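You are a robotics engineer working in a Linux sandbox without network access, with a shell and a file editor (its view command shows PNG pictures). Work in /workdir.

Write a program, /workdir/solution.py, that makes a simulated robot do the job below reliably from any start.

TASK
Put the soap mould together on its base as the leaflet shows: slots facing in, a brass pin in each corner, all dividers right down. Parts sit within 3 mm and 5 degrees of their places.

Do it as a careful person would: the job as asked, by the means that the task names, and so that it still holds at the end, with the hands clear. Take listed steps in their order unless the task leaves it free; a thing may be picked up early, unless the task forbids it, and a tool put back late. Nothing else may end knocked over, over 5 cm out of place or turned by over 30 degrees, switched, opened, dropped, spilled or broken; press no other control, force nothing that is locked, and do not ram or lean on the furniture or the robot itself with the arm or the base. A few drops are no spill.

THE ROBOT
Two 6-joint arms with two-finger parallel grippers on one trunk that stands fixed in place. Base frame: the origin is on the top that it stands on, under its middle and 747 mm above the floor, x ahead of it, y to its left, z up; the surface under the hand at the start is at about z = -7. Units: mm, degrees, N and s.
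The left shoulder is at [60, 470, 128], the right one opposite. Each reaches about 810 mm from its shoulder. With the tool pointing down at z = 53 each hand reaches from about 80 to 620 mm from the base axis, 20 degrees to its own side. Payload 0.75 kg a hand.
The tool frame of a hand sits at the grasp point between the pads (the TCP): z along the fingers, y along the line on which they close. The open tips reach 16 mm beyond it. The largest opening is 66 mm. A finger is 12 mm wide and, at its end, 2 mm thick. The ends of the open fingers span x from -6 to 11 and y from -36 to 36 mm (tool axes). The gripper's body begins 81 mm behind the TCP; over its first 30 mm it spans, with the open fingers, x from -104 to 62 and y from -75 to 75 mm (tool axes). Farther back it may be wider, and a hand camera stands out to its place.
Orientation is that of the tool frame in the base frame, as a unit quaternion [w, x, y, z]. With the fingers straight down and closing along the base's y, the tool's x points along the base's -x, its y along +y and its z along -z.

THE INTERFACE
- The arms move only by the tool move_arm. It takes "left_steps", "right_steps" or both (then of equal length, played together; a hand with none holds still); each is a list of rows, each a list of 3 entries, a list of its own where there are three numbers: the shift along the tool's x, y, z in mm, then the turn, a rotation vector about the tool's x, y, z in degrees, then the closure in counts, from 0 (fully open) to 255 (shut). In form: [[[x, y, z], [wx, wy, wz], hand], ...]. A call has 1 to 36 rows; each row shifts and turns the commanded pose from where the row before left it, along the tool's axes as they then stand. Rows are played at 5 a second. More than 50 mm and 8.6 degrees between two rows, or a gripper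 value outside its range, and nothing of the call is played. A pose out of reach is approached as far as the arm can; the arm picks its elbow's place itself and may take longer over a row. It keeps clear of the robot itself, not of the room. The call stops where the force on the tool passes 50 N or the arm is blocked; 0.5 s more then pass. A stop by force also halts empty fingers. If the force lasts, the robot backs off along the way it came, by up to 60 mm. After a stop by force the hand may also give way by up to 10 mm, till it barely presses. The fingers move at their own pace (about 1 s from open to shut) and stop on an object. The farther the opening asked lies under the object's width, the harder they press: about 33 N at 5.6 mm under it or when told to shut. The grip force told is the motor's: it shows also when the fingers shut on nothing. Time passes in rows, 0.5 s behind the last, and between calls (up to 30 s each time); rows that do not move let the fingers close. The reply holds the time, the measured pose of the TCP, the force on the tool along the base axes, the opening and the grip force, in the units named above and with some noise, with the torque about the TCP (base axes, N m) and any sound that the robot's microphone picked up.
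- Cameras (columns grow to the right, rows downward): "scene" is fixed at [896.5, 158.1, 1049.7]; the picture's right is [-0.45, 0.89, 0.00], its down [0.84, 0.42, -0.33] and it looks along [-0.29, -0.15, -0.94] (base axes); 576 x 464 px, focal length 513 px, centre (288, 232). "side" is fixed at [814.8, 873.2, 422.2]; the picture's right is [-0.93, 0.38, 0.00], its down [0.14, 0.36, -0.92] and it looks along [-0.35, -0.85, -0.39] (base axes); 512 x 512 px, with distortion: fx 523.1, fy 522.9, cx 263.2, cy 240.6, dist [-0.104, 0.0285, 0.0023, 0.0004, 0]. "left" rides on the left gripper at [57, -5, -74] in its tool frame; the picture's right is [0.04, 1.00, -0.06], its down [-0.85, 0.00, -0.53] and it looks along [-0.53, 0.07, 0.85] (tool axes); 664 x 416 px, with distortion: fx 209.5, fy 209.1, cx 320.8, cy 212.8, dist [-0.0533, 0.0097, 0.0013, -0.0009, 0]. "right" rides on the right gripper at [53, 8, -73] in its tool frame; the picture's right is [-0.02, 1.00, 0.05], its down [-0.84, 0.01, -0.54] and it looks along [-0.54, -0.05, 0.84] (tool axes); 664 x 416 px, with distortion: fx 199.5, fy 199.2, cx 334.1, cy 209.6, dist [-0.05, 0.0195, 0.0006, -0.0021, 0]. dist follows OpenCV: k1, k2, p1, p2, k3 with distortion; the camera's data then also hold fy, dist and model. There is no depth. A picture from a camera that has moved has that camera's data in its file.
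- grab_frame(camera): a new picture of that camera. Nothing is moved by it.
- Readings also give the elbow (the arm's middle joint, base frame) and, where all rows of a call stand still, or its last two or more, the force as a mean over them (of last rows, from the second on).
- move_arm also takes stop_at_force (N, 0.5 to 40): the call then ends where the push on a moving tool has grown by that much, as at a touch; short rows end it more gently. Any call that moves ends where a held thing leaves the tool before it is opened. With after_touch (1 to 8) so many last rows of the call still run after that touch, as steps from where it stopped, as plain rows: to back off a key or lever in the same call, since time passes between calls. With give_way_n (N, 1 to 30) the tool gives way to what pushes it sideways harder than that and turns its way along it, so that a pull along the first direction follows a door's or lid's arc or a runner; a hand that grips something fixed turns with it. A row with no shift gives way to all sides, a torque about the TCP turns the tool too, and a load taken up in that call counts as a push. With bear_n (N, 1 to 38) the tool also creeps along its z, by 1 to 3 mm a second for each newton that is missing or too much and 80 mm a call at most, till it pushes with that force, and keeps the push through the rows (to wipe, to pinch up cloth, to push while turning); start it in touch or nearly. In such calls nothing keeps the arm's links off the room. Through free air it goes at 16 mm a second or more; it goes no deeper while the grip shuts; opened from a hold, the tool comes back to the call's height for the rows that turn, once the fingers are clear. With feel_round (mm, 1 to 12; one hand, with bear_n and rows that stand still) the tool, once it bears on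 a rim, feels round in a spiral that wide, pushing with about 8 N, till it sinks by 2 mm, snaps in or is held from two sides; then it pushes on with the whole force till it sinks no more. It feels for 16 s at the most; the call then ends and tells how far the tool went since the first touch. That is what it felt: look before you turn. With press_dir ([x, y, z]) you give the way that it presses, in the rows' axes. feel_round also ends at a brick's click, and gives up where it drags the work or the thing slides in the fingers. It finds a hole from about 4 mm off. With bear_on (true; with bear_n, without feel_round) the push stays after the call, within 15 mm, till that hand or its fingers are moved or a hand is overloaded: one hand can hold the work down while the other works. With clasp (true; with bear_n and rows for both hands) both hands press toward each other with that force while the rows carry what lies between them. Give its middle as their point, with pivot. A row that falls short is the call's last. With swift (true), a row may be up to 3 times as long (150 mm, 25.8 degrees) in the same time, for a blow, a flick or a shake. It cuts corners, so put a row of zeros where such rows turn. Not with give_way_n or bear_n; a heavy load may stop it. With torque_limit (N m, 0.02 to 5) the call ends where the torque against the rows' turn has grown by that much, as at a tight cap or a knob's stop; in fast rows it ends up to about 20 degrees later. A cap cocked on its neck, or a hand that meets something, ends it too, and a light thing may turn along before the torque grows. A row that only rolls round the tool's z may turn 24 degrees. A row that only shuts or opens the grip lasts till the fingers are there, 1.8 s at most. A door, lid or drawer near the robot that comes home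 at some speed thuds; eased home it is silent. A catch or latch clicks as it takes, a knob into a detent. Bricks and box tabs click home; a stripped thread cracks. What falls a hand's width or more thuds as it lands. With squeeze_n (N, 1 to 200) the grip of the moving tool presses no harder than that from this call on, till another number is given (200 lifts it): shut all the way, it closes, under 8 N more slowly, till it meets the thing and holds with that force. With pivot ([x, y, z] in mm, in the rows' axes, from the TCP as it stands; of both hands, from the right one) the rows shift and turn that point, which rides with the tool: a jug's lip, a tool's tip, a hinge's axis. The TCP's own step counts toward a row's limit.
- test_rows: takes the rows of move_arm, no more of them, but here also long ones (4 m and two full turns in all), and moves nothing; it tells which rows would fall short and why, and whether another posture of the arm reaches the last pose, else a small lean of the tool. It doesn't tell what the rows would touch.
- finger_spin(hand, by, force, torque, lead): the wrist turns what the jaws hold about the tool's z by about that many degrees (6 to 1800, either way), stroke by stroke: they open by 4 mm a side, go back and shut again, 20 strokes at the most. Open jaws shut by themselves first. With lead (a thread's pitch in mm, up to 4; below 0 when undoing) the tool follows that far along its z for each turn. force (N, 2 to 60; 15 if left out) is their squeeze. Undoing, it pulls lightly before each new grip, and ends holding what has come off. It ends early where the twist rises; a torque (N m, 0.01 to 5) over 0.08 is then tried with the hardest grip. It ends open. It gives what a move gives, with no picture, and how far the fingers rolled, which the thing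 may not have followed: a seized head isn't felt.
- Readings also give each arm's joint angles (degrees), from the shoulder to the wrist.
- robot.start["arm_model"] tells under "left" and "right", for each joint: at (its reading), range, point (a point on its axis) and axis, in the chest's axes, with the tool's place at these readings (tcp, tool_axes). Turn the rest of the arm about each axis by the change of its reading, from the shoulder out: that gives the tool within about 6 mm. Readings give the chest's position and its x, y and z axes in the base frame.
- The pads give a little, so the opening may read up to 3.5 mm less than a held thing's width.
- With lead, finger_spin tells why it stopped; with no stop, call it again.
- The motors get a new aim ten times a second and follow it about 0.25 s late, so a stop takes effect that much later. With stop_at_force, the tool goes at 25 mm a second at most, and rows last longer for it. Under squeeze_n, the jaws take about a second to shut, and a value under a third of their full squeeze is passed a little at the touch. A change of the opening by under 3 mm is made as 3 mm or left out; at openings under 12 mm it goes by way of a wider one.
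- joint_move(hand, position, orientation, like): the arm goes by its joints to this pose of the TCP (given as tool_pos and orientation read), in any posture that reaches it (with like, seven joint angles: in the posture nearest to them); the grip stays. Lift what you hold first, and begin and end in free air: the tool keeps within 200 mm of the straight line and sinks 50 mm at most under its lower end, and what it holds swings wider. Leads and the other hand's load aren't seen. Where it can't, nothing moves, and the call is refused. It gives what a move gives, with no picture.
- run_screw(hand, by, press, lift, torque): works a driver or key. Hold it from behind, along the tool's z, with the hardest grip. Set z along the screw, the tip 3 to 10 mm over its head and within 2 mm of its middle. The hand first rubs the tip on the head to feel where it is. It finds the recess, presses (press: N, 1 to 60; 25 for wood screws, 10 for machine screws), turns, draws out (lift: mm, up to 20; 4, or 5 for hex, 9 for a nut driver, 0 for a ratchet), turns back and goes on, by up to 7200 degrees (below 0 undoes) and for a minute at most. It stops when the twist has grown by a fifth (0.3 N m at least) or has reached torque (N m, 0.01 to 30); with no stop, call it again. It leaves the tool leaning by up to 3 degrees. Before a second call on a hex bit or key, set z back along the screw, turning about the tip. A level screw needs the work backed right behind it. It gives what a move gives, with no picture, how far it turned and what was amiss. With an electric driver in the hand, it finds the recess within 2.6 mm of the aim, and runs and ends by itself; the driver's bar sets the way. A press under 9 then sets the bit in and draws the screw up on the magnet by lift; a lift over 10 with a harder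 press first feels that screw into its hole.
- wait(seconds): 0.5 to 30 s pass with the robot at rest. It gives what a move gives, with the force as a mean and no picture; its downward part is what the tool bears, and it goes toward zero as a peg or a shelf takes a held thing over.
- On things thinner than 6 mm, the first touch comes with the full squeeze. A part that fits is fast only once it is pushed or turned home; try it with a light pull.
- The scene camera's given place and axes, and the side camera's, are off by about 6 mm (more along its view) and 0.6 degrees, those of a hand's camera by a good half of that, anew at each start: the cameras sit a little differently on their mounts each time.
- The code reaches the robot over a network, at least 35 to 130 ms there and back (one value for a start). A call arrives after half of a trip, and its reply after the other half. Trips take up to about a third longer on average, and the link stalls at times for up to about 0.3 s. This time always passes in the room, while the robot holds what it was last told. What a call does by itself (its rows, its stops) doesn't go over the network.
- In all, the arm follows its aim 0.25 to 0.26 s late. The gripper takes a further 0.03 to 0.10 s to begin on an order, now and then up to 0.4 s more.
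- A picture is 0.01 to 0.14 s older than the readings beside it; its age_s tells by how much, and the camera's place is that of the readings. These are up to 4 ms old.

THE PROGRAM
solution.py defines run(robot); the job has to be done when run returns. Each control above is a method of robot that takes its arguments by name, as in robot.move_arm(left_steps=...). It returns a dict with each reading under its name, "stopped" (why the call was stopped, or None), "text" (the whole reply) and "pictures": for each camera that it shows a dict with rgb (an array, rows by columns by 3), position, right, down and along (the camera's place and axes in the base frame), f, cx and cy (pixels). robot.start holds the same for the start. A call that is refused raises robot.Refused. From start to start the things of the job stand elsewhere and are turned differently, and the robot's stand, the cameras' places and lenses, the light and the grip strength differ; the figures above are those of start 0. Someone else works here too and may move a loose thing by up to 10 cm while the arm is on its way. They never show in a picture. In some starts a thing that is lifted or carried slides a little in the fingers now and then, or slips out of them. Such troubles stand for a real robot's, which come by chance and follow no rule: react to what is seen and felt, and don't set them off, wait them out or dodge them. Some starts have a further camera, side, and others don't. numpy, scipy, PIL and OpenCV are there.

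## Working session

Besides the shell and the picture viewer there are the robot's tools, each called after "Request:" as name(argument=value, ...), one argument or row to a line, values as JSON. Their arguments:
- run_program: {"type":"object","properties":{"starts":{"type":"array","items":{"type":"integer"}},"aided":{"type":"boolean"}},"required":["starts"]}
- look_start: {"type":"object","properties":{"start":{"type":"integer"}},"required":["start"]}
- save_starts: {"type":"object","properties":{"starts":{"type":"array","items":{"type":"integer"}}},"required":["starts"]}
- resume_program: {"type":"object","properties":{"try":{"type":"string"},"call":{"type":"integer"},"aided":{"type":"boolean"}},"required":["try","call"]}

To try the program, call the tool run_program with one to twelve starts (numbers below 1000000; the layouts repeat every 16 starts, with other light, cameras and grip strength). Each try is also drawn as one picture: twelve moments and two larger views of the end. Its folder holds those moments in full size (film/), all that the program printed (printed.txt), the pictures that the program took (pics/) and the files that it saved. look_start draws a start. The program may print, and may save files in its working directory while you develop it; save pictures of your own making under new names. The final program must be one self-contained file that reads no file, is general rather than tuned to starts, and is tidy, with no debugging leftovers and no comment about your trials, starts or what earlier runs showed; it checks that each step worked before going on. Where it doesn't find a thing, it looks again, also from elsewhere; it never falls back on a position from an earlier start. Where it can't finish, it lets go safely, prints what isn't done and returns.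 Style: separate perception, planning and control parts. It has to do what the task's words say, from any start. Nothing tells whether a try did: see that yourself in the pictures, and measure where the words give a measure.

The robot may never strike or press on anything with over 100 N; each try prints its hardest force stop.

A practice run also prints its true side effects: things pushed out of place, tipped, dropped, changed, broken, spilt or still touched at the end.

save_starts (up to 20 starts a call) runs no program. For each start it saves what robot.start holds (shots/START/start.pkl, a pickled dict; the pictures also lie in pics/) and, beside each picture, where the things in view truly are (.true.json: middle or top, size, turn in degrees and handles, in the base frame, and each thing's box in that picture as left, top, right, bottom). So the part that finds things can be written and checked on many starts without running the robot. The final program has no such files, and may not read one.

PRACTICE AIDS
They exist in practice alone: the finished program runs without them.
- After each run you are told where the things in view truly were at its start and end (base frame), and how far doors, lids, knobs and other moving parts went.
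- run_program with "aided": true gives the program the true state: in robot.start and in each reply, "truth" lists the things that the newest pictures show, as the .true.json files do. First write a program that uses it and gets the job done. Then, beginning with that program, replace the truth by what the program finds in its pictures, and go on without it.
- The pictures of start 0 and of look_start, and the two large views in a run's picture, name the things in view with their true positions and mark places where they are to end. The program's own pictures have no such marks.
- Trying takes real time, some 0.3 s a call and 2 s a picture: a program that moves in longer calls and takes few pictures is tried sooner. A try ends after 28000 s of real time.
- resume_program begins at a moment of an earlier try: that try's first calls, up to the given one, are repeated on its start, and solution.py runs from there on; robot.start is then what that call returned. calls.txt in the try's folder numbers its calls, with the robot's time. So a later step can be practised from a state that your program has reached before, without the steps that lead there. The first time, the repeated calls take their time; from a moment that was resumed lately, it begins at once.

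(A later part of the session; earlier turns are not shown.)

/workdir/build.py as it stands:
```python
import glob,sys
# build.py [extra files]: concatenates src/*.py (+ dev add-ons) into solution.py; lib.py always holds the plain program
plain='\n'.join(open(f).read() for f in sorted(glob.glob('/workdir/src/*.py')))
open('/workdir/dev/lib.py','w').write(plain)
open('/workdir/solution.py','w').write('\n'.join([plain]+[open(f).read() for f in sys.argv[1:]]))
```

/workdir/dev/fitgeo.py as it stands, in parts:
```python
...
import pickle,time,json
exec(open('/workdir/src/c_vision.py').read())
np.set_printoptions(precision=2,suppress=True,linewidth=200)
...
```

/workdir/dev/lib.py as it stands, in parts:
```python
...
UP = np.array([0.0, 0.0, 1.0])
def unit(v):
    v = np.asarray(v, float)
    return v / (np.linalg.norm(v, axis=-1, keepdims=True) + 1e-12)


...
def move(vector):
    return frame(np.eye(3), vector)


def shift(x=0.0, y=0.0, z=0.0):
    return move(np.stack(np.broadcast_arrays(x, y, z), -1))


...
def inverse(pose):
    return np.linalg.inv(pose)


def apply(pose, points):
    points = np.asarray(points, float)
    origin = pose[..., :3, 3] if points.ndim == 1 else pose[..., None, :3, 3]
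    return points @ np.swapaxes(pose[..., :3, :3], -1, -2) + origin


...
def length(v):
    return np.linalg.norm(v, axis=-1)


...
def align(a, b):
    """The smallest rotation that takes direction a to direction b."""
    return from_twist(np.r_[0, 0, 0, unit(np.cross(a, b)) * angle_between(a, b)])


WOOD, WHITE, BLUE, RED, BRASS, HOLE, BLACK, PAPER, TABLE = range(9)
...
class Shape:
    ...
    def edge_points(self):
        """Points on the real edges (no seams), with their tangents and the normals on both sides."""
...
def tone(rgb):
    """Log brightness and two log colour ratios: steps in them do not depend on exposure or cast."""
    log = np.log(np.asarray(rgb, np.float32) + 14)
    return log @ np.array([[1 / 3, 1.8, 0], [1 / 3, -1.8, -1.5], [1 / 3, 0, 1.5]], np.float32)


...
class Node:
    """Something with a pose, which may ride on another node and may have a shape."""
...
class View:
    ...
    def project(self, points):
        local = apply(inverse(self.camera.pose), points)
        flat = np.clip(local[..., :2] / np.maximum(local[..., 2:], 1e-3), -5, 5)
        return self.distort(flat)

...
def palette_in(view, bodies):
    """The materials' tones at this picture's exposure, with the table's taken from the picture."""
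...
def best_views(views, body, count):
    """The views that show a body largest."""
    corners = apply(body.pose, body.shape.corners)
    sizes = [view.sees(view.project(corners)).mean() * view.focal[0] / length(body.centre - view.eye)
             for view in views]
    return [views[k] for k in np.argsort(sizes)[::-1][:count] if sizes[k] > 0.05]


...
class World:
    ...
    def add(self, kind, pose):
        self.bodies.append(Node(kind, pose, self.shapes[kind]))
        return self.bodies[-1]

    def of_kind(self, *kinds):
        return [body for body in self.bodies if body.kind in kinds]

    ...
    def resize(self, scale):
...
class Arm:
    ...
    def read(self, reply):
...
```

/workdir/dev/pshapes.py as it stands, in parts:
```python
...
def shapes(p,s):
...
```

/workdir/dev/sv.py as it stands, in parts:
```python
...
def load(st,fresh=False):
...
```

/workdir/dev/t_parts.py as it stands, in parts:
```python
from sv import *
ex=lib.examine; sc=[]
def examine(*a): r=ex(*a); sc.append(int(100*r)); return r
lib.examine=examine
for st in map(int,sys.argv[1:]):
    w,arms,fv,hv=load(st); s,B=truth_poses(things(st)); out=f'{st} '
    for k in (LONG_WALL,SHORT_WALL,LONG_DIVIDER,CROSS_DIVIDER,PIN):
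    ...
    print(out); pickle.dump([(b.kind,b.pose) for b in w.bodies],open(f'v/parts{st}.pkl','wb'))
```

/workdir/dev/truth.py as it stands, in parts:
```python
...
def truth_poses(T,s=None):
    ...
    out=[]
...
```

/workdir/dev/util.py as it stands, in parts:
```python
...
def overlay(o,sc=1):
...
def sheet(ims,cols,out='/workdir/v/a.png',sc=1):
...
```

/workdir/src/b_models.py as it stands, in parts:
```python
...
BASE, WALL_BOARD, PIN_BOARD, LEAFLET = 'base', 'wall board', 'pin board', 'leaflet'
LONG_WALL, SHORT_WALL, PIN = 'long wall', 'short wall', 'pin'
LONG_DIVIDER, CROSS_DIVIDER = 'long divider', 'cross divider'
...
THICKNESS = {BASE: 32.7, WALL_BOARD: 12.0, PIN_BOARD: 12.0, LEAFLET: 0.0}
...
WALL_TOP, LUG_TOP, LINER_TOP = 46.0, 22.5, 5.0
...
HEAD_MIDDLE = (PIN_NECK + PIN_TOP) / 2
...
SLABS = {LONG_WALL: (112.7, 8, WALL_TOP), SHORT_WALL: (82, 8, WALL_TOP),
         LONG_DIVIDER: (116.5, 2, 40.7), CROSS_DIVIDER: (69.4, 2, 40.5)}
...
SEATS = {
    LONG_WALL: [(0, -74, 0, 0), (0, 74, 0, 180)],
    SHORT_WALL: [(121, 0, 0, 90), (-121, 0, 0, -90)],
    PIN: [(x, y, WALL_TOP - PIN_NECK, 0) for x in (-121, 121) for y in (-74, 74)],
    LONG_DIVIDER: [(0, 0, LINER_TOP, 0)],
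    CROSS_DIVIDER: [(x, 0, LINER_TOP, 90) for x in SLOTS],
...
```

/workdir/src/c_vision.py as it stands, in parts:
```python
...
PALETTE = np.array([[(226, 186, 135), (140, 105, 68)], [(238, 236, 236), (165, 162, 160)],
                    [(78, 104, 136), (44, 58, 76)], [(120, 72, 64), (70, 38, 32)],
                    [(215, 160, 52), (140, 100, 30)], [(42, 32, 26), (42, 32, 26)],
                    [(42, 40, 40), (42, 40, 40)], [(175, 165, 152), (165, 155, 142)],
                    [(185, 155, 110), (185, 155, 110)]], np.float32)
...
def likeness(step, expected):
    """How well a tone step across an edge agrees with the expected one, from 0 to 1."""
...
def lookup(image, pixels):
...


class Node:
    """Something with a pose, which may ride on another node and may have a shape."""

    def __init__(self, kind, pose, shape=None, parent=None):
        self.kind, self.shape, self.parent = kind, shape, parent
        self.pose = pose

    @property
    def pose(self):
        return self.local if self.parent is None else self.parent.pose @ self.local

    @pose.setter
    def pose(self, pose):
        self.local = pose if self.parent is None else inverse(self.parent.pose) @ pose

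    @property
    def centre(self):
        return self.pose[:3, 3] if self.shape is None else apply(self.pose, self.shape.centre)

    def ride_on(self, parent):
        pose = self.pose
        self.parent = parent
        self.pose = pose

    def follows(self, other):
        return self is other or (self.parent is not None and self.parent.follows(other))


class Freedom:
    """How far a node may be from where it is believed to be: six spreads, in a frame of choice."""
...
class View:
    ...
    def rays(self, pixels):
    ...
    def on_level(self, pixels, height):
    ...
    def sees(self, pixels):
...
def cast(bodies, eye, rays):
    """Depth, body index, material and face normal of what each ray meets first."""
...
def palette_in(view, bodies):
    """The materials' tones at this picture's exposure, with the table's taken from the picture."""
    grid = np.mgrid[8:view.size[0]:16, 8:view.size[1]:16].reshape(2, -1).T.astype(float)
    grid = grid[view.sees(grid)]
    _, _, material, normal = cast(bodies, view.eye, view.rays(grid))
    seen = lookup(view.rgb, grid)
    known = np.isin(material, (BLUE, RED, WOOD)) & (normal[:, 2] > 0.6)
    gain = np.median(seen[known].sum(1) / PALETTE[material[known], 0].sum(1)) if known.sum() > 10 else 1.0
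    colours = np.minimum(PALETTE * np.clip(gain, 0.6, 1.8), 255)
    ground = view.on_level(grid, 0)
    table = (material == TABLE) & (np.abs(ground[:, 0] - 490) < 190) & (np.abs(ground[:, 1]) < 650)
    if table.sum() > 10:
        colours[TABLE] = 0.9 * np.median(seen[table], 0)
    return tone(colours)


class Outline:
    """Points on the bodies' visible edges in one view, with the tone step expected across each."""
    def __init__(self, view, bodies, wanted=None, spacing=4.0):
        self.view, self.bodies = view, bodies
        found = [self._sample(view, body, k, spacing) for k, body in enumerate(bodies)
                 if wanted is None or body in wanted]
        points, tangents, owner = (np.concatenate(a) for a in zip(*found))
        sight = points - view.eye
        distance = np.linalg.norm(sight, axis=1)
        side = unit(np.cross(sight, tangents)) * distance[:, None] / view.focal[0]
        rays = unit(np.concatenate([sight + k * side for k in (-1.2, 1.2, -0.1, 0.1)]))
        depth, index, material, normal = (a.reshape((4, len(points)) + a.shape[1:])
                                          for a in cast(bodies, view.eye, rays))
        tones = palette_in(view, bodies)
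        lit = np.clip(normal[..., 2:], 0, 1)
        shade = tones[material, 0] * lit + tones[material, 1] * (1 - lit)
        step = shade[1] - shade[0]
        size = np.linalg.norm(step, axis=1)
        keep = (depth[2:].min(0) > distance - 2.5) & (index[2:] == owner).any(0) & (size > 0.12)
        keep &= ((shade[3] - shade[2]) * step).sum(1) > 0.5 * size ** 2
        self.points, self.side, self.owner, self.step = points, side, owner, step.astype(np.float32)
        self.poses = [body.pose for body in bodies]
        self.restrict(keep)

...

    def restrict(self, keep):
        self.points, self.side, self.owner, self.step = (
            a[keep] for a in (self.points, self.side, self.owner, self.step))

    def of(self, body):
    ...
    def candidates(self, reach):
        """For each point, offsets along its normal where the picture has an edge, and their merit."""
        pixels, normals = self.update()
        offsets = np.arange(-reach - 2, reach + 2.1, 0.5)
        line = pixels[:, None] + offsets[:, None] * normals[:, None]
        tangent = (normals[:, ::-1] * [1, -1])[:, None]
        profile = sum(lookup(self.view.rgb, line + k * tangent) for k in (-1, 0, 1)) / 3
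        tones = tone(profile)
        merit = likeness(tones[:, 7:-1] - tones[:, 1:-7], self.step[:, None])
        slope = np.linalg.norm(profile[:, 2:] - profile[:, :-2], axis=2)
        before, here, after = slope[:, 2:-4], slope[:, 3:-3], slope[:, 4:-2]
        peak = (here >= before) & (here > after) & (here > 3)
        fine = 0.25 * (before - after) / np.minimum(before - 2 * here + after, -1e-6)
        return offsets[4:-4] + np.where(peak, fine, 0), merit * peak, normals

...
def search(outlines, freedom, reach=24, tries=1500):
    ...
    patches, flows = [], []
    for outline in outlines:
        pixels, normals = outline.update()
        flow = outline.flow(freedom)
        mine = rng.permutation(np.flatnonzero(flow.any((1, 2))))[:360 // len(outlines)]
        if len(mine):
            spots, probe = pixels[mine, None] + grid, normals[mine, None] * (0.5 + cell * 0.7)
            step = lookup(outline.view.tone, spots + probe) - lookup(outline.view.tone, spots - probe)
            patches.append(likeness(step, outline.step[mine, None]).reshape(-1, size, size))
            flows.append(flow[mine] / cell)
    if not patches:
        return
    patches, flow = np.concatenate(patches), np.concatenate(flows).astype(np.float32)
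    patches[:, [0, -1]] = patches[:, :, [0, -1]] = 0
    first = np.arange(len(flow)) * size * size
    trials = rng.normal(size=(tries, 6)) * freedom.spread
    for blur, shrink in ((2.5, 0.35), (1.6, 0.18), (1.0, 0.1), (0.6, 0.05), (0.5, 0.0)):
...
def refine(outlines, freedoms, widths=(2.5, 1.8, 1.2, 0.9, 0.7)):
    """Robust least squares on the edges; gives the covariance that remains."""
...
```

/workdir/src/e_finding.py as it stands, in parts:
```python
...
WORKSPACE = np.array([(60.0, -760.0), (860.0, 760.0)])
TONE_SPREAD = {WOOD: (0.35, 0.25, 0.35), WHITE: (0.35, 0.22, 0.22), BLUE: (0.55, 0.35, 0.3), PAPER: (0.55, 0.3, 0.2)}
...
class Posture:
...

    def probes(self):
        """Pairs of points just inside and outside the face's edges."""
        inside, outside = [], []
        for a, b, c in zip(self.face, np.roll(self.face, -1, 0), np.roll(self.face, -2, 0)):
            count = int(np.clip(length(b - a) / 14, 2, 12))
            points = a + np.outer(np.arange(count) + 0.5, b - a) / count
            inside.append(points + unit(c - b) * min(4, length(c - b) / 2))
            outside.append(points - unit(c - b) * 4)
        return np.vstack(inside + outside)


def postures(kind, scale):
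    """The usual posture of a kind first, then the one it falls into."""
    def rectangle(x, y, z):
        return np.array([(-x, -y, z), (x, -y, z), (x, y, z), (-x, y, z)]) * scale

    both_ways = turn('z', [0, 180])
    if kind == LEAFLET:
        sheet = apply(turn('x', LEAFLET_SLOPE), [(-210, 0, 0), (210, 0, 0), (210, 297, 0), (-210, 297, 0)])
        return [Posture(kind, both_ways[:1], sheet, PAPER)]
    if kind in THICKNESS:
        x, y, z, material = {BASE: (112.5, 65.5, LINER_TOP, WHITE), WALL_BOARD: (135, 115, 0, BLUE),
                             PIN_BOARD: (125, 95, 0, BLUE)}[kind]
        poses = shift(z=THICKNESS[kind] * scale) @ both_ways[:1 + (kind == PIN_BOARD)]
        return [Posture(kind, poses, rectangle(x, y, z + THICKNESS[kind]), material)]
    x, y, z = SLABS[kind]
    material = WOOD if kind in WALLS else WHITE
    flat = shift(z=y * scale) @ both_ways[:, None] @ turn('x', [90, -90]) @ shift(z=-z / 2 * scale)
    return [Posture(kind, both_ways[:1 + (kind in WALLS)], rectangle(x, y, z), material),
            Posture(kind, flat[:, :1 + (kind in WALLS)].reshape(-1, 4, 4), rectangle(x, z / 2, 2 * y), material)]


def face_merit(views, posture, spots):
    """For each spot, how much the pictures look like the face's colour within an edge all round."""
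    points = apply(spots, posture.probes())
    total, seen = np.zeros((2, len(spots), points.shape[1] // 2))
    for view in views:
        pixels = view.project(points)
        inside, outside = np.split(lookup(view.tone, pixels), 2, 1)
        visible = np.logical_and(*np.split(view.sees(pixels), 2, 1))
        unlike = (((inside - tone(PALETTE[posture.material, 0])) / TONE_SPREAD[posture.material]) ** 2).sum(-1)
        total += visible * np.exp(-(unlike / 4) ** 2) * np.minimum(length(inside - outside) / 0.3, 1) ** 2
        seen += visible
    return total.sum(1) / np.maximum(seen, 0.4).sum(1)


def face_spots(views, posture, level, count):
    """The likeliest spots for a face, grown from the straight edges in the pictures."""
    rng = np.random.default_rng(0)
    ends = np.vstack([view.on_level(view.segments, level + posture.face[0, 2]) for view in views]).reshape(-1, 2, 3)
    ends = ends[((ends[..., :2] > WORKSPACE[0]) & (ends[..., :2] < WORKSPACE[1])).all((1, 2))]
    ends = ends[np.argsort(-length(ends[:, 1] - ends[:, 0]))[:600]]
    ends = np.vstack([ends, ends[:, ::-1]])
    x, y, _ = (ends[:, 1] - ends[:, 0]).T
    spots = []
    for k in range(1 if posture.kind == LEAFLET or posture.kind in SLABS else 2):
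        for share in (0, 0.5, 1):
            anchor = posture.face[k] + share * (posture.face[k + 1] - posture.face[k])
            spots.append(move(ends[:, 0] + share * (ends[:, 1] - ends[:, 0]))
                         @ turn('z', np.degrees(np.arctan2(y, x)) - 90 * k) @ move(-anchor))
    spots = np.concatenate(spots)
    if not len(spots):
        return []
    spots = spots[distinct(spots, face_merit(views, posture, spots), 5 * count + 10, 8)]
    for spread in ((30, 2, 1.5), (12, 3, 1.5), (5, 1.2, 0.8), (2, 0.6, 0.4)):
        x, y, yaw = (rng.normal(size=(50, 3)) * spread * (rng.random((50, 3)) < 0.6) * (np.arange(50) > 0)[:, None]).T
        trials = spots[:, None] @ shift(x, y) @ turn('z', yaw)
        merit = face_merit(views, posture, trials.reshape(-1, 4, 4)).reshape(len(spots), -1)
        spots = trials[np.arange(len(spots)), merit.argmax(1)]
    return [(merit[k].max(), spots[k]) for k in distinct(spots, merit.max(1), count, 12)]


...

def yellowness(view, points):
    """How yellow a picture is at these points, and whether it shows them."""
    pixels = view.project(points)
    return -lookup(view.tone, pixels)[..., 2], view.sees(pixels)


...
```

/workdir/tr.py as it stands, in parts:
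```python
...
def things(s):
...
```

View /workdir/v/a.png

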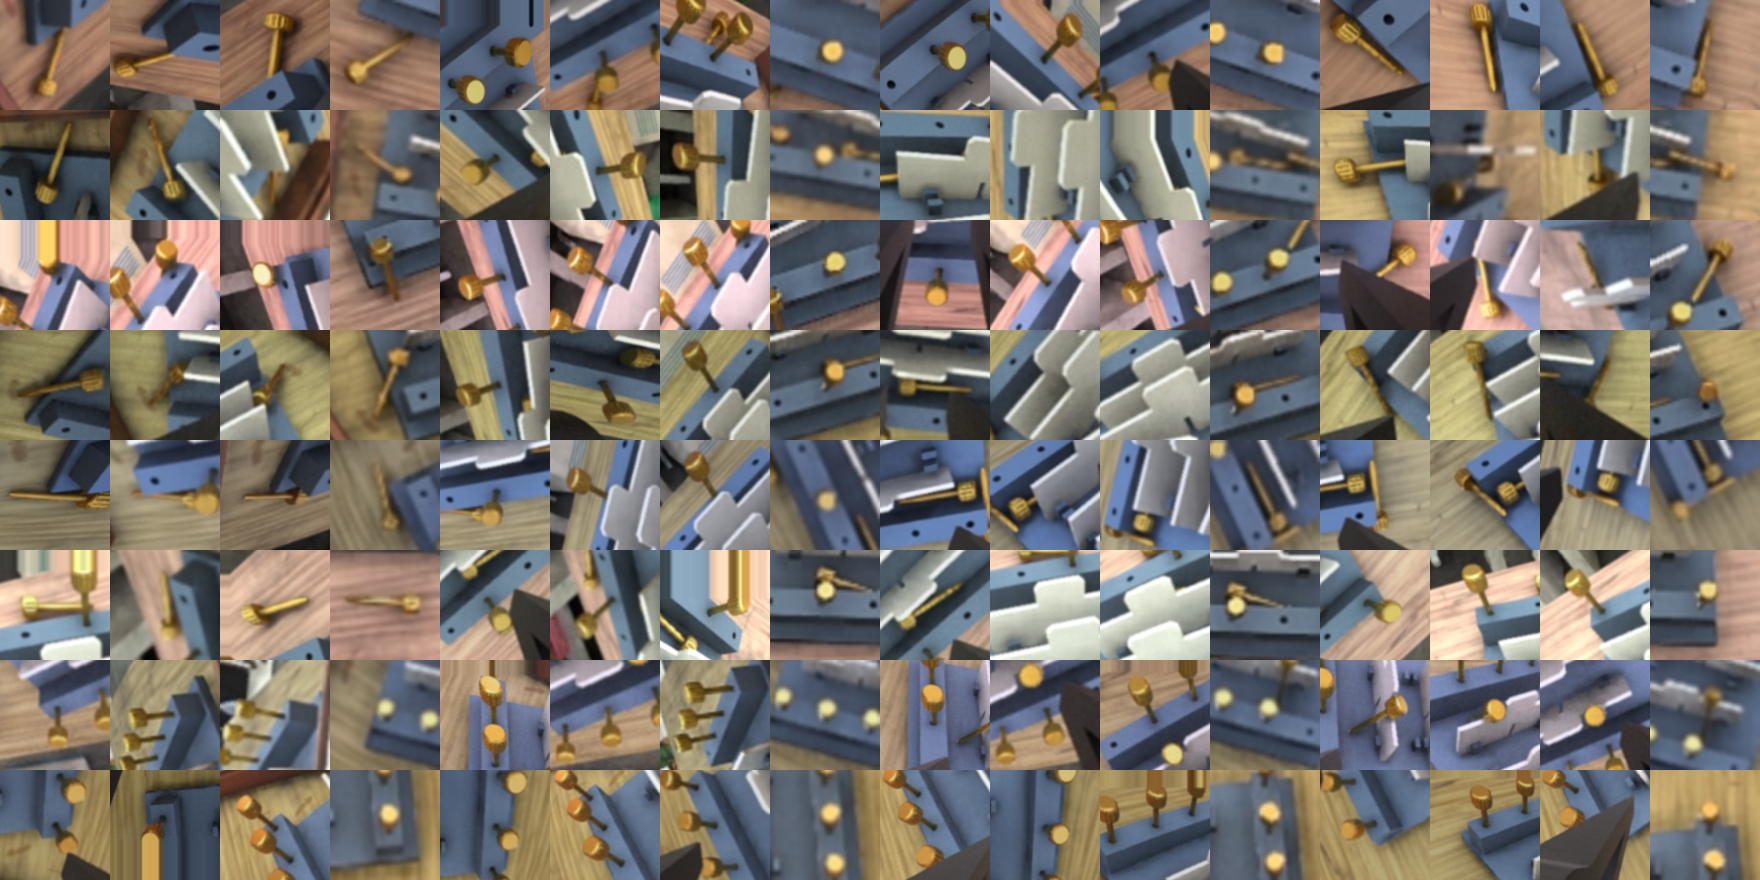

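```bash
cd /workdir && cat > dev/t_pinshow.py <<'EOF'
from sv import *
ims=[]
for st in map(int,sys.argv[1:]):
    w,arms,fv,hv=load(st); s,B=truth_poses(things(st))
    for k,P in B:
        if k==PIN:
            b=Node(k,P,w.shapes[k]); vs=(best_views(hv,b,3)+fv*3)[:3]+fv
            for v in vs:
                c=v.project(b.centre); r=int(max(20,52*v.focal[0]/apply(inverse(v.camera.pose),b.centre)[2]))
                y=palette_in(v,w.bodies)[TABLE,0,2]-v.tone[...,2]
                im=cv2.applyColorMap(np.clip(y*255,0,255).astype(np.uint8),cv2.COLORMAP_TURBO)
                ims.append(cv2.resize(cv2.getRectSubPix(im,(2*r,2*r),tuple(c)),(100,100),interpolation=cv2.INTER_CUBIC))
sheet(ims,16)
EOF
python dev/t_pinshow.py 16 18 21 23 26 30
```

```text
(no output)
```

View /workdir/v/a.png

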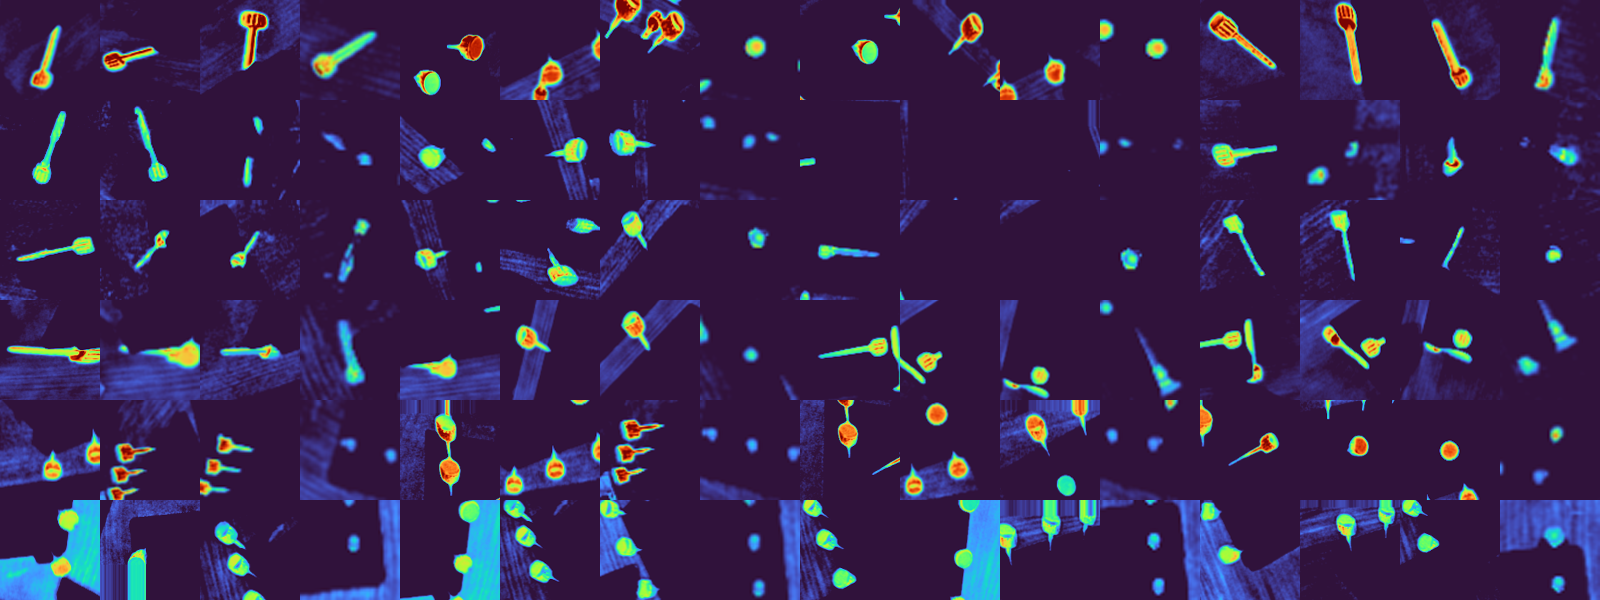

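```bash
cd /workdir && python - <<'EOF'
import sys; sys.path.insert(0,'dev')
from truth import *
import os
gap=[];tl=[]
for st in range(56):
    T=things(st)
    if not T: continue
    o=[(a['name'][:7],a['tilt']) for a in T if ('wall' in a['name'] or 'divider' in a['name']) and a['tilt']>1]
    if o: print(st,o,end='; ')
    s,B=truth_poses(T); pb=[P for k,P in B if k=='pin board']
    tl+=[int(a['tilt']) for a in T if 'pin' in a['name'] and a['tilt']>6]
    D=[P for k,P in B if k=='cross divider']
    for a in T:
        if 'pin' in a['name'] and a['tilt']>6:
            l=[apply(inverse(P),a['centre']) for P in D]; d=min(np.hypot(max(abs(p[0])-69*s,0),p[1]) for p in l)
            if d<30: gap.append((st,int(d)))
print(); print(gap); print(sorted(tl))
EOF
```

```text
5 [('cross d', 6)]; 9 [('cross d', 6)]; 10 [('cross d', 6)]; 26 [('cross d', 7)]; 37 [('cross d', 6)]; 42 [('cross d', 7)]; 53 [('cross d', 7)]; 
[(2, 29), (2, 26), (5, 28), (7, 21), (10, 12), (11, 25), (18, 29), (18, 26), (23, 21), (26, 13), (34, 20), (34, 25), (36, 26), (37, 17), (39, 21), (42, 13), (50, 29), (50, 28), (53, 23), (53, 27), (55, 21)]
[8, 8, 38, 38, 38, 38, 38, 39, 39, 54, 71, 74, 75, 77, 77, 77, 77, 77, 78, 79, 80, 80, 81, 83, 83, 83, 83, 83, 83, 83, 83, 83, 84, 84, 84, 84, 84, 84, 84, 84, 84, 84, 84, 84, 84, 84, 84, 84, 84, 84, 84, 84, 84, 84, 84, 84, 84, 84, 84, 84, 84, 84, 84, 84, 84, 84, 84, 84, 84, 84, 84, 84, 84, 84, 84, 84, 84, 84, 84, 84, 84, 84, 84, 86, 87, 87, 88, 94, 96, 96, 96, 97, 98, 98, 98, 101, 101, 101, 102, 105, 107, 107]
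```

```bash
cd /workdir && python - <<'EOF'
def sub(p,*pairs):
    s=open(p).read()
    for a,b in zip(pairs[::2],pairs[1::2]):
        assert s.count(a)==1,(p,a,s.count(a)); s=s.replace(a,b)
    open(p,'w').write(s)
open('ed.py','w').write('''def sub(p,*pairs):
    s=open(p).read()
    for a,b in zip(pairs[::2],pairs[1::2]):
        assert s.count(a)==1,(p,a,s.count(a)); s=s.replace(a,b)
    open(p,'w').write(s)
def span(p,a,b,new):
    """replace from the start of a up to (not including) b; b=None: to the end"""
    s=open(p).read(); assert s.count(a)==1,(p,a,s.count(a)); i=s.index(a); j=len(s) if b is None else s.index(b,i+1)
    open(p,'w').write(s[:i]+new+s[j:])
''')
from ed import *
sub('src/c_vision.py',
"[(215, 160, 52), (140, 100, 30)]","[(215, 165, 68), (140, 105, 38)]",
"""    ground = view.on_level(grid, 0)
    table = (material == TABLE) & (np.abs(ground[:, 0] - 490) < 190) & (np.abs(ground[:, 1]) < 650)
    if table.sum() > 10:
        colours[TABLE] = 0.9 * np.median(seen[table], 0)
""","""    stands = np.reshape([body.centre for body in bodies if body.kind in THICKNESS], (-1, 1, 3))
    table = (material == TABLE) & (length(view.on_level(grid, 0) - stands) < 215).any(0)
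    if table.sum() > 10:
        colours[TABLE] = 0.95 * np.median(seen[table], 0)
""",
"""        step = shade[1] - shade[0]
""","""        self.shiny = (material[:2] == BRASS).any(0)
        step = (shade[1] - shade[0]) * self.channels
""",
"""    def restrict(self, keep):
        self.points, self.side, self.owner, self.step = (
            a[keep] for a in (self.points, self.side, self.owner, self.step))
""","""    @property
    def channels(self):
        \"\"\"The tones that count at each point. Brass may be of any brightness, but is always yellow.\"\"\"
        return np.where(self.shiny[:, None], np.float32([0, 0, 1]), np.float32(1))

    def restrict(self, keep):
        self.points, self.side, self.owner, self.step, self.shiny = (
            a[keep] for a in (self.points, self.side, self.owner, self.step, self.shiny))
""",
"""        tones = tone(profile)
""","""        tones = tone(profile) * self.channels[:, None]
        profile[self.shiny] = 100 * tones[self.shiny]
""",
"""            patches.append(likeness(step, outline""","""            step *= outline.channels[mine, None]
            patches.append(likeness(step, outline""")
span('src/e_finding.py','    def probes(self):','def postures(','''    def probes(self):
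        """Points just inside the face's edges, points just outside, and the edge that each is on."""
        inside, outside = [], []
        for a, b, c in zip(self.face, np.roll(self.face, -1, 0), np.roll(self.face, -2, 0)):
            count = int(np.clip(length(b - a) / 14, 2, 12))
            points = a + np.outer(np.arange(count) + 0.5, b - a) / count
            points = points[np.abs(points[:, 0]) > (26 if self.kind == CROSS_DIVIDER else -1)]
            inside.append(points + unit(c - b) * min(4, length(c - b) / 2))
            outside.append(points - unit(c - b) * 4)
        return np.vstack(inside + outside), np.repeat(np.arange(4), [len(points) for points in inside])


''')
span('src/e_finding.py','def face_merit(','def face_spots(','''def face_merit(views, posture, spots):
    """For each spot, how much the pictures look like the face's colour within an edge all round."""
    probes, edge = posture.probes()
    points = apply(spots, probes)
    total, seen = np.zeros((2, len(spots), len(edge)))
    for view in views:
        pixels = view.project(points)
        inside, outside = np.split(lookup(view.tone, pixels), 2, 1)
        visible = np.logical_and(*np.split(view.sees(pixels), 2, 1))
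        unlike = (((inside - tone(PALETTE[posture.material, 0])) / TONE_SPREAD[posture.material]) ** 2).sum(-1)
        total += visible * np.exp(-(unlike / 4) ** 2) * np.minimum(length(inside - outside) / 0.25, 1) ** 2
        seen += visible
    merit = total / np.maximum(seen, 1)
    weakest = np.minimum(merit[:, edge == 0].mean(1), merit[:, edge == 2].mean(1))
    overall = total.sum(1) / np.maximum(seen, 0.4).sum(1)
    return (overall + weakest) / 2 if posture.kind in SLABS else overall


''')
span('src/e_finding.py','def yellowness(',None,'''class BrassMap:
    """How much yellower a picture is than the table and the walls, and how far it can see."""

    def __init__(self, view, bodies):
        self.view = view
        grid = np.mgrid[1:view.size[1]:3, 1:view.size[0]:3][::-1].transpose(1, 2, 0)
        depth, _, material, _ = cast(bodies, view.eye, view.rays(grid.reshape(-1, 2)))
        self.depth, material = (cv2.resize(np.float32(a).reshape(grid.shape[:2]), view.size.tolist(),
                                           interpolation=cv2.INTER_NEAREST) for a in (depth.clip(0, 9e3), material))
        near_wood, near_pin = (cv2.dilate(np.float32(material == m), np.ones((7, 7))) for m in (WOOD, BRASS))
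        excess = palette_in(view, bodies)[TABLE, 0, 2] - view.tone[..., 2] - 0.25 * near_wood
        self.excess = np.maximum(excess, -0.05) * (1 - near_pin)

    def at(self, points):
        """The yellowness at these points, and what this picture's word counts for there."""
        pixels, distance = self.view.project(points), length(points - self.view.eye)
        shown = self.view.sees(pixels) & (lookup(self.depth, pixels) > distance - 6)
        return lookup(self.excess, pixels), shown * np.minimum(1, 1.2 * self.view.focal[0] / distance) ** 2


def pin_poses(views, world, count):
    """The likeliest poses for pins: a yellow blob in all pictures, with a yellow streak from it."""
    maps = [BrassMap(view, world.bodies) for view in views]
    grid = np.stack(np.meshgrid(*(np.arange(a, b, 4.0) for a, b in WORKSPACE.T), [0.0], indexing='ij'), -1)[:, :, 0]
    levels = world.table + world.scale * np.array([9, 21, 33, 45, 57, 69, 78, 87])
    total, seen = np.zeros((2, len(levels)) + grid.shape[:2], np.float32)
    for brass, (k, level) in itertools.product(maps, enumerate(levels)):
        yellow, weight = brass.at(grid + level * UP)
        core = cv2.morphologyEx(yellow, cv2.MORPH_OPEN, np.ones((3, 3)))
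        blob = cv2.blur(cv2.morphologyEx(core, cv2.MORPH_TOPHAT, np.ones((9, 9))), (3, 3))
        total[k] += weight * np.tanh(blob / 0.35) ** 2
        seen[k] += weight
    merit, poses = total / (seen + 0.4), []
    for _ in range(count):
        k, i, j = np.unravel_index(merit.argmax(), merit.shape)
        merit[max(k - 2, 0):k + 3, max(i - 4, 0):i + 5, max(j - 4, 0):j + 5] = 0
        poses.append(pin_near(maps, world, grid[i, j] + levels[k] * UP))
    return poses


def pin_near(maps, world, head):
    """The merit and pose of the pin that suits the pictures best with its head near a point."""
    rng = np.random.default_rng(0)
    heads, axes = np.tile(head, (600, 1)), unit(rng.normal(size=(600, 3)))
    behind = np.array([-4, 0, 4, 14, 22, 30, 38, 46, 56]) * world.scale
    across = np.where(behind < 5, [[-14], [-5], [5], [14]], [[-7], [-0.5], [0.5], [7]]) * world.scale
    for spread in (4.0, 3.0, 3.0, 2.0, 1.0, 0.5):
        line = heads[:, None] - behind[:, None] * axes[:, None]
        total, seen = np.zeros((2,) + line.shape[:2])
        for brass in maps:
            side = unit(np.cross(axes, heads - brass.view.eye))
            yellow, weight = brass.at(line[:, None] + across[..., None] * side[:, None, None])
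            ridge = yellow[:, 1:3].min(1) - yellow[:, ::3].mean(1)
            total += weight[:, 1:3].min(1) * np.tanh(np.maximum(ridge, 0) / 0.3) ** 2
            seen += weight[:, 1:3].min(1)
        merit = ((total + 0.08) / (seen + 0.3)).mean(1) * (line[:, -1, 2] > world.table - 2)
        best = np.repeat(np.argsort(-merit * (heads[:, 2] > world.table + 5))[:15], 20)
        jitter = rng.normal(size=(2, 300, 3)) * spread * (np.arange(300) > 0)[:, None]
        heads, axes = heads[best] + jitter[0], unit(axes[best] + jitter[1] / 35)
    return merit.max(), move(heads[0]) @ align(UP, axes[0]) @ shift(z=-HEAD_MIDDLE * world.scale)


def exposure(view, points, bodies):
    """The share of these points that a camera has in free sight."""
    depth = cast(bodies, view.eye, unit(points - view.eye))[0]
    return np.mean(view.sees(view.project(points)) & (depth > length(points - view.eye) - 4))


def best_views(views, bodies, body, count):
    """The views that show most of a body."""
    points = apply(body.pose, body.shape.edge_points[0][::12])
    sizes = [exposure(view, points, bodies) * view.focal[0] / length(body.centre - view.eye) for view in views]
    return [views[k] for k in np.argsort(sizes)[::-1][:count] if sizes[k] > 0.05]


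def evidence(outlines, body):
    """How well the pictures bear out a body's edges, from 0 to 1; its weakest stretch counts extra."""
    support = np.concatenate([o.support()[o.of(body)] for o in outlines] + [[]])
    if len(support) < 8:
        return 0.0
    local = apply(inverse(body.pose), np.vstack([o.points[o.of(body)] for o in outlines]))
    stretches = np.array_split(support[np.argsort(local[:, 2 if body.kind == PIN else 0])], 5)
    return 0.6 * support.mean() + 0.4 * min(stretch.mean() for stretch in stretches)


def examine(views, bodies, body):
    """Fits a newly found body to the pictures and gives the evidence for it."""
    views, bodies = best_views(views, bodies, body, 5), bodies + [body]
    tilt = 0.1 if body.kind in THICKNESS else 5
    freedom = Freedom(body, (4, 4, 1.5, tilt, tilt if body.kind == PIN else tilt / 5, 2))
    for widths in ((3, 2), (1.5, 1.0, 0.8)):
        outlines = [Outline(view, bodies, [body], spacing=2.5) for view in views]
        refine(outlines, [freedom], widths)
    return evidence(outlines, body)


def intrudes(body, bodies):
    """Whether a body lies where another one is known to be."""
    points = apply(body.pose, body.shape.edge_points[0][::10])
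    for other in bodies:
        gaps = other.shape.distance(apply(inverse(other.pose), points))
        same_sort = (other.kind in THICKNESS) == (body.kind in THICKNESS)
        if np.mean(gaps < -4) > (0.5 if body.kind == PIN else 0.1) or (same_sort and np.mean(gaps < 2.5) > 0.3):
            return True
    return False


def find(kind, count, views, world, fallen=False):
    """Up to so many further things of a kind, which are added to the world."""
    if kind == PIN:
        guesses = [(merit, [pose]) for merit, pose in pin_poses(views, world, 10)]
    else:
        posture = postures(kind, world.scale)[fallen]
        levels = [0] if kind in THICKNESS else [0, THICKNESS[PIN_BOARD], THICKNESS[BASE] + LINER_TOP]
        guesses = [(merit, spot @ posture.poses) for level in levels
                   for merit, spot in face_spots(views, posture, world.table + level * world.scale, 12)]
    found, failures = [], 0
    for merit, poses in sorted(guesses, key=lambda guess: -guess[0]):
        if len(found) == count or failures > 8 or merit < 0.12:
            break
        rivals = [Node(kind, pose, world.shapes[kind]) for pose in poses]
        if not intrudes(rivals[0], world.bodies):
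            scores = [examine(views, world.bodies, rival) for rival in rivals]
            body = rivals[int(np.argmax(scores))]
            if max(scores) > (0.25 if kind in THICKNESS else 0.42) and not intrudes(body, world.bodies):
                found.append(world.add(kind, body.pose))
            else:
                failures += 1
    return found
''')
EOF
python build.py; export OMP_NUM_THREADS=1 OPENBLAS_NUM_THREADS=1; (python dev/t_parts.py 16 17 18 20 21 & python dev/t_parts.py 22 23 25 26 28 30; wait)
```

```text
16 | lw [57,52,67,73] e=[3,3] 6s | sw [71,61,75,70] e=[2,3] 5s | ld [80] e=[3] 5s | cd [81,75,3,3,16,9,13,5,18,8,23] e=[2,3] 4s | pp [80,77,19,64,70] e=[3,2,3,5] 4s 
17 | lw [41,55,70,60] e=[6,6] 6s | sw [64,57,76,74] e=[6,6] 5s | ld [73] e=[6] 5s | cd [66,74,59,42] e=[4,4,4,465] 3s | pp [76,69,73,10,11,26,5,10] e=[3,5,5] 5s 
18 | lw [63,50,75,63] e=[6,6] 7s | sw [58,58,76,70] e=[6,6] 6s | ld [75] e=[6] 6s | cd [82,81,82,78] e=[3,3,3,4] 4s | pp [77,48,17,27,18,14,72,5,3] e=[5,16,4] 4s 
20 | lw [47,58,42,56] e=[4,4] 6s | sw [56,61,62,55] e=[4,4] 6s | ld [76] e=[4] 5s | cd [48,86,82,6,0,69,31,44,12,0,11,15] e=[2,1,2] 4s | pp [59,62,70,57] e=[4,4,3,7] 4s 
21 | lw [46,59,70,56] e=[2,1] 6s | sw [62,54,70,80] e=[2,2] 5s | ld [76] e=[1] 5s | cd [63,88,86,8,12,4,19,0,18,36,7,7] e=[2,2,2] 4s | pp [72,49,13,14,0,72,6,7,18] e=[3,16,3] 4s 
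22 | lw [54,47,25,25,27,25,15,16,58,67] e=[3,4] 7s | sw [68,65,78,68] e=[3,3] 5s | ld [83] e=[3] 5s | cd [67,83,86,74] e=[2,1,2,2] 3s | pp [85,85,93,91] e=[2,2,3,2] 4s 
23 | lw [59,48,72,61] e=[2,1] 6s | sw [63,68,72,78] e=[1,1] 5s | ld [86] e=[0] 5s | cd [68,76,89,90] e=[1,2,1,2] 3s | pp [18,81,75,14,73,18,17,19,73] e=[1,0,1,1] 4s 
25 | lw [50,40,17,18,19,18,47,66] e=[5,5] 7s | sw [54,53,79,77] e=[5,4] 6s | ld [73] e=[4] 6s | cd [70,62,69,27,40,5,10,7,10,0,5,6] e=[5,4,4] 4s | pp [74,76,24,53,68] e=[5,3,4,4] 4s 
26 | lw [50,43,47,40] e=[3,3] 5s | sw [68,75,73,68] e=[3,3] 4s | ld [80] e=[3] 4s | cd [71,70,83,16,12,6,15,24,12,11,17,12] e=[2,2,2] 3s | pp [26,20,0,28,0,22,34,29,72,56] e=[3,4] 3s 
28 | lw [57,48,49,61] e=[2,2] 6s | sw [61,56,74,65] e=[1,2] 5s | ld [85] e=[1] 5s | cd [70,76,76,0,8,9,18,4,18,10,20,0] e=[1,0,0] 4s | pp [84,79,84,76] e=[1,1,1,1] 4s 
30 | lw [51,45,63,72] e=[4,4] 6s | sw [60,52,65,58] e=[3,4] 5s | ld [72] e=[4] 5s | cd [71,79,73,77] e=[4,5,5,5] 3s | pp [13,16,15,18,17,7,21,12,24] e=[] 4s 
```

```bash
cd /workdir && cat > dev/t_show.py <<'EOF'
from sv import *
ims=[]
for st in map(int,sys.argv[1:]):
    w,arms,fv,hv=load(st); w.bodies=[]
    for k,P in pickle.load(open(f'v/parts{st}.pkl','rb')): w.add(k,P)
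    ims+=[overlay(Outline(v,w.bodies,w.of_kind(*SEATS),spacing=6))[:416] for v in fv+hv[:4]]
sheet(ims,5,sc=.58)
EOF
python dev/t_show.py 16 26 30
```

```text
(no output)
```

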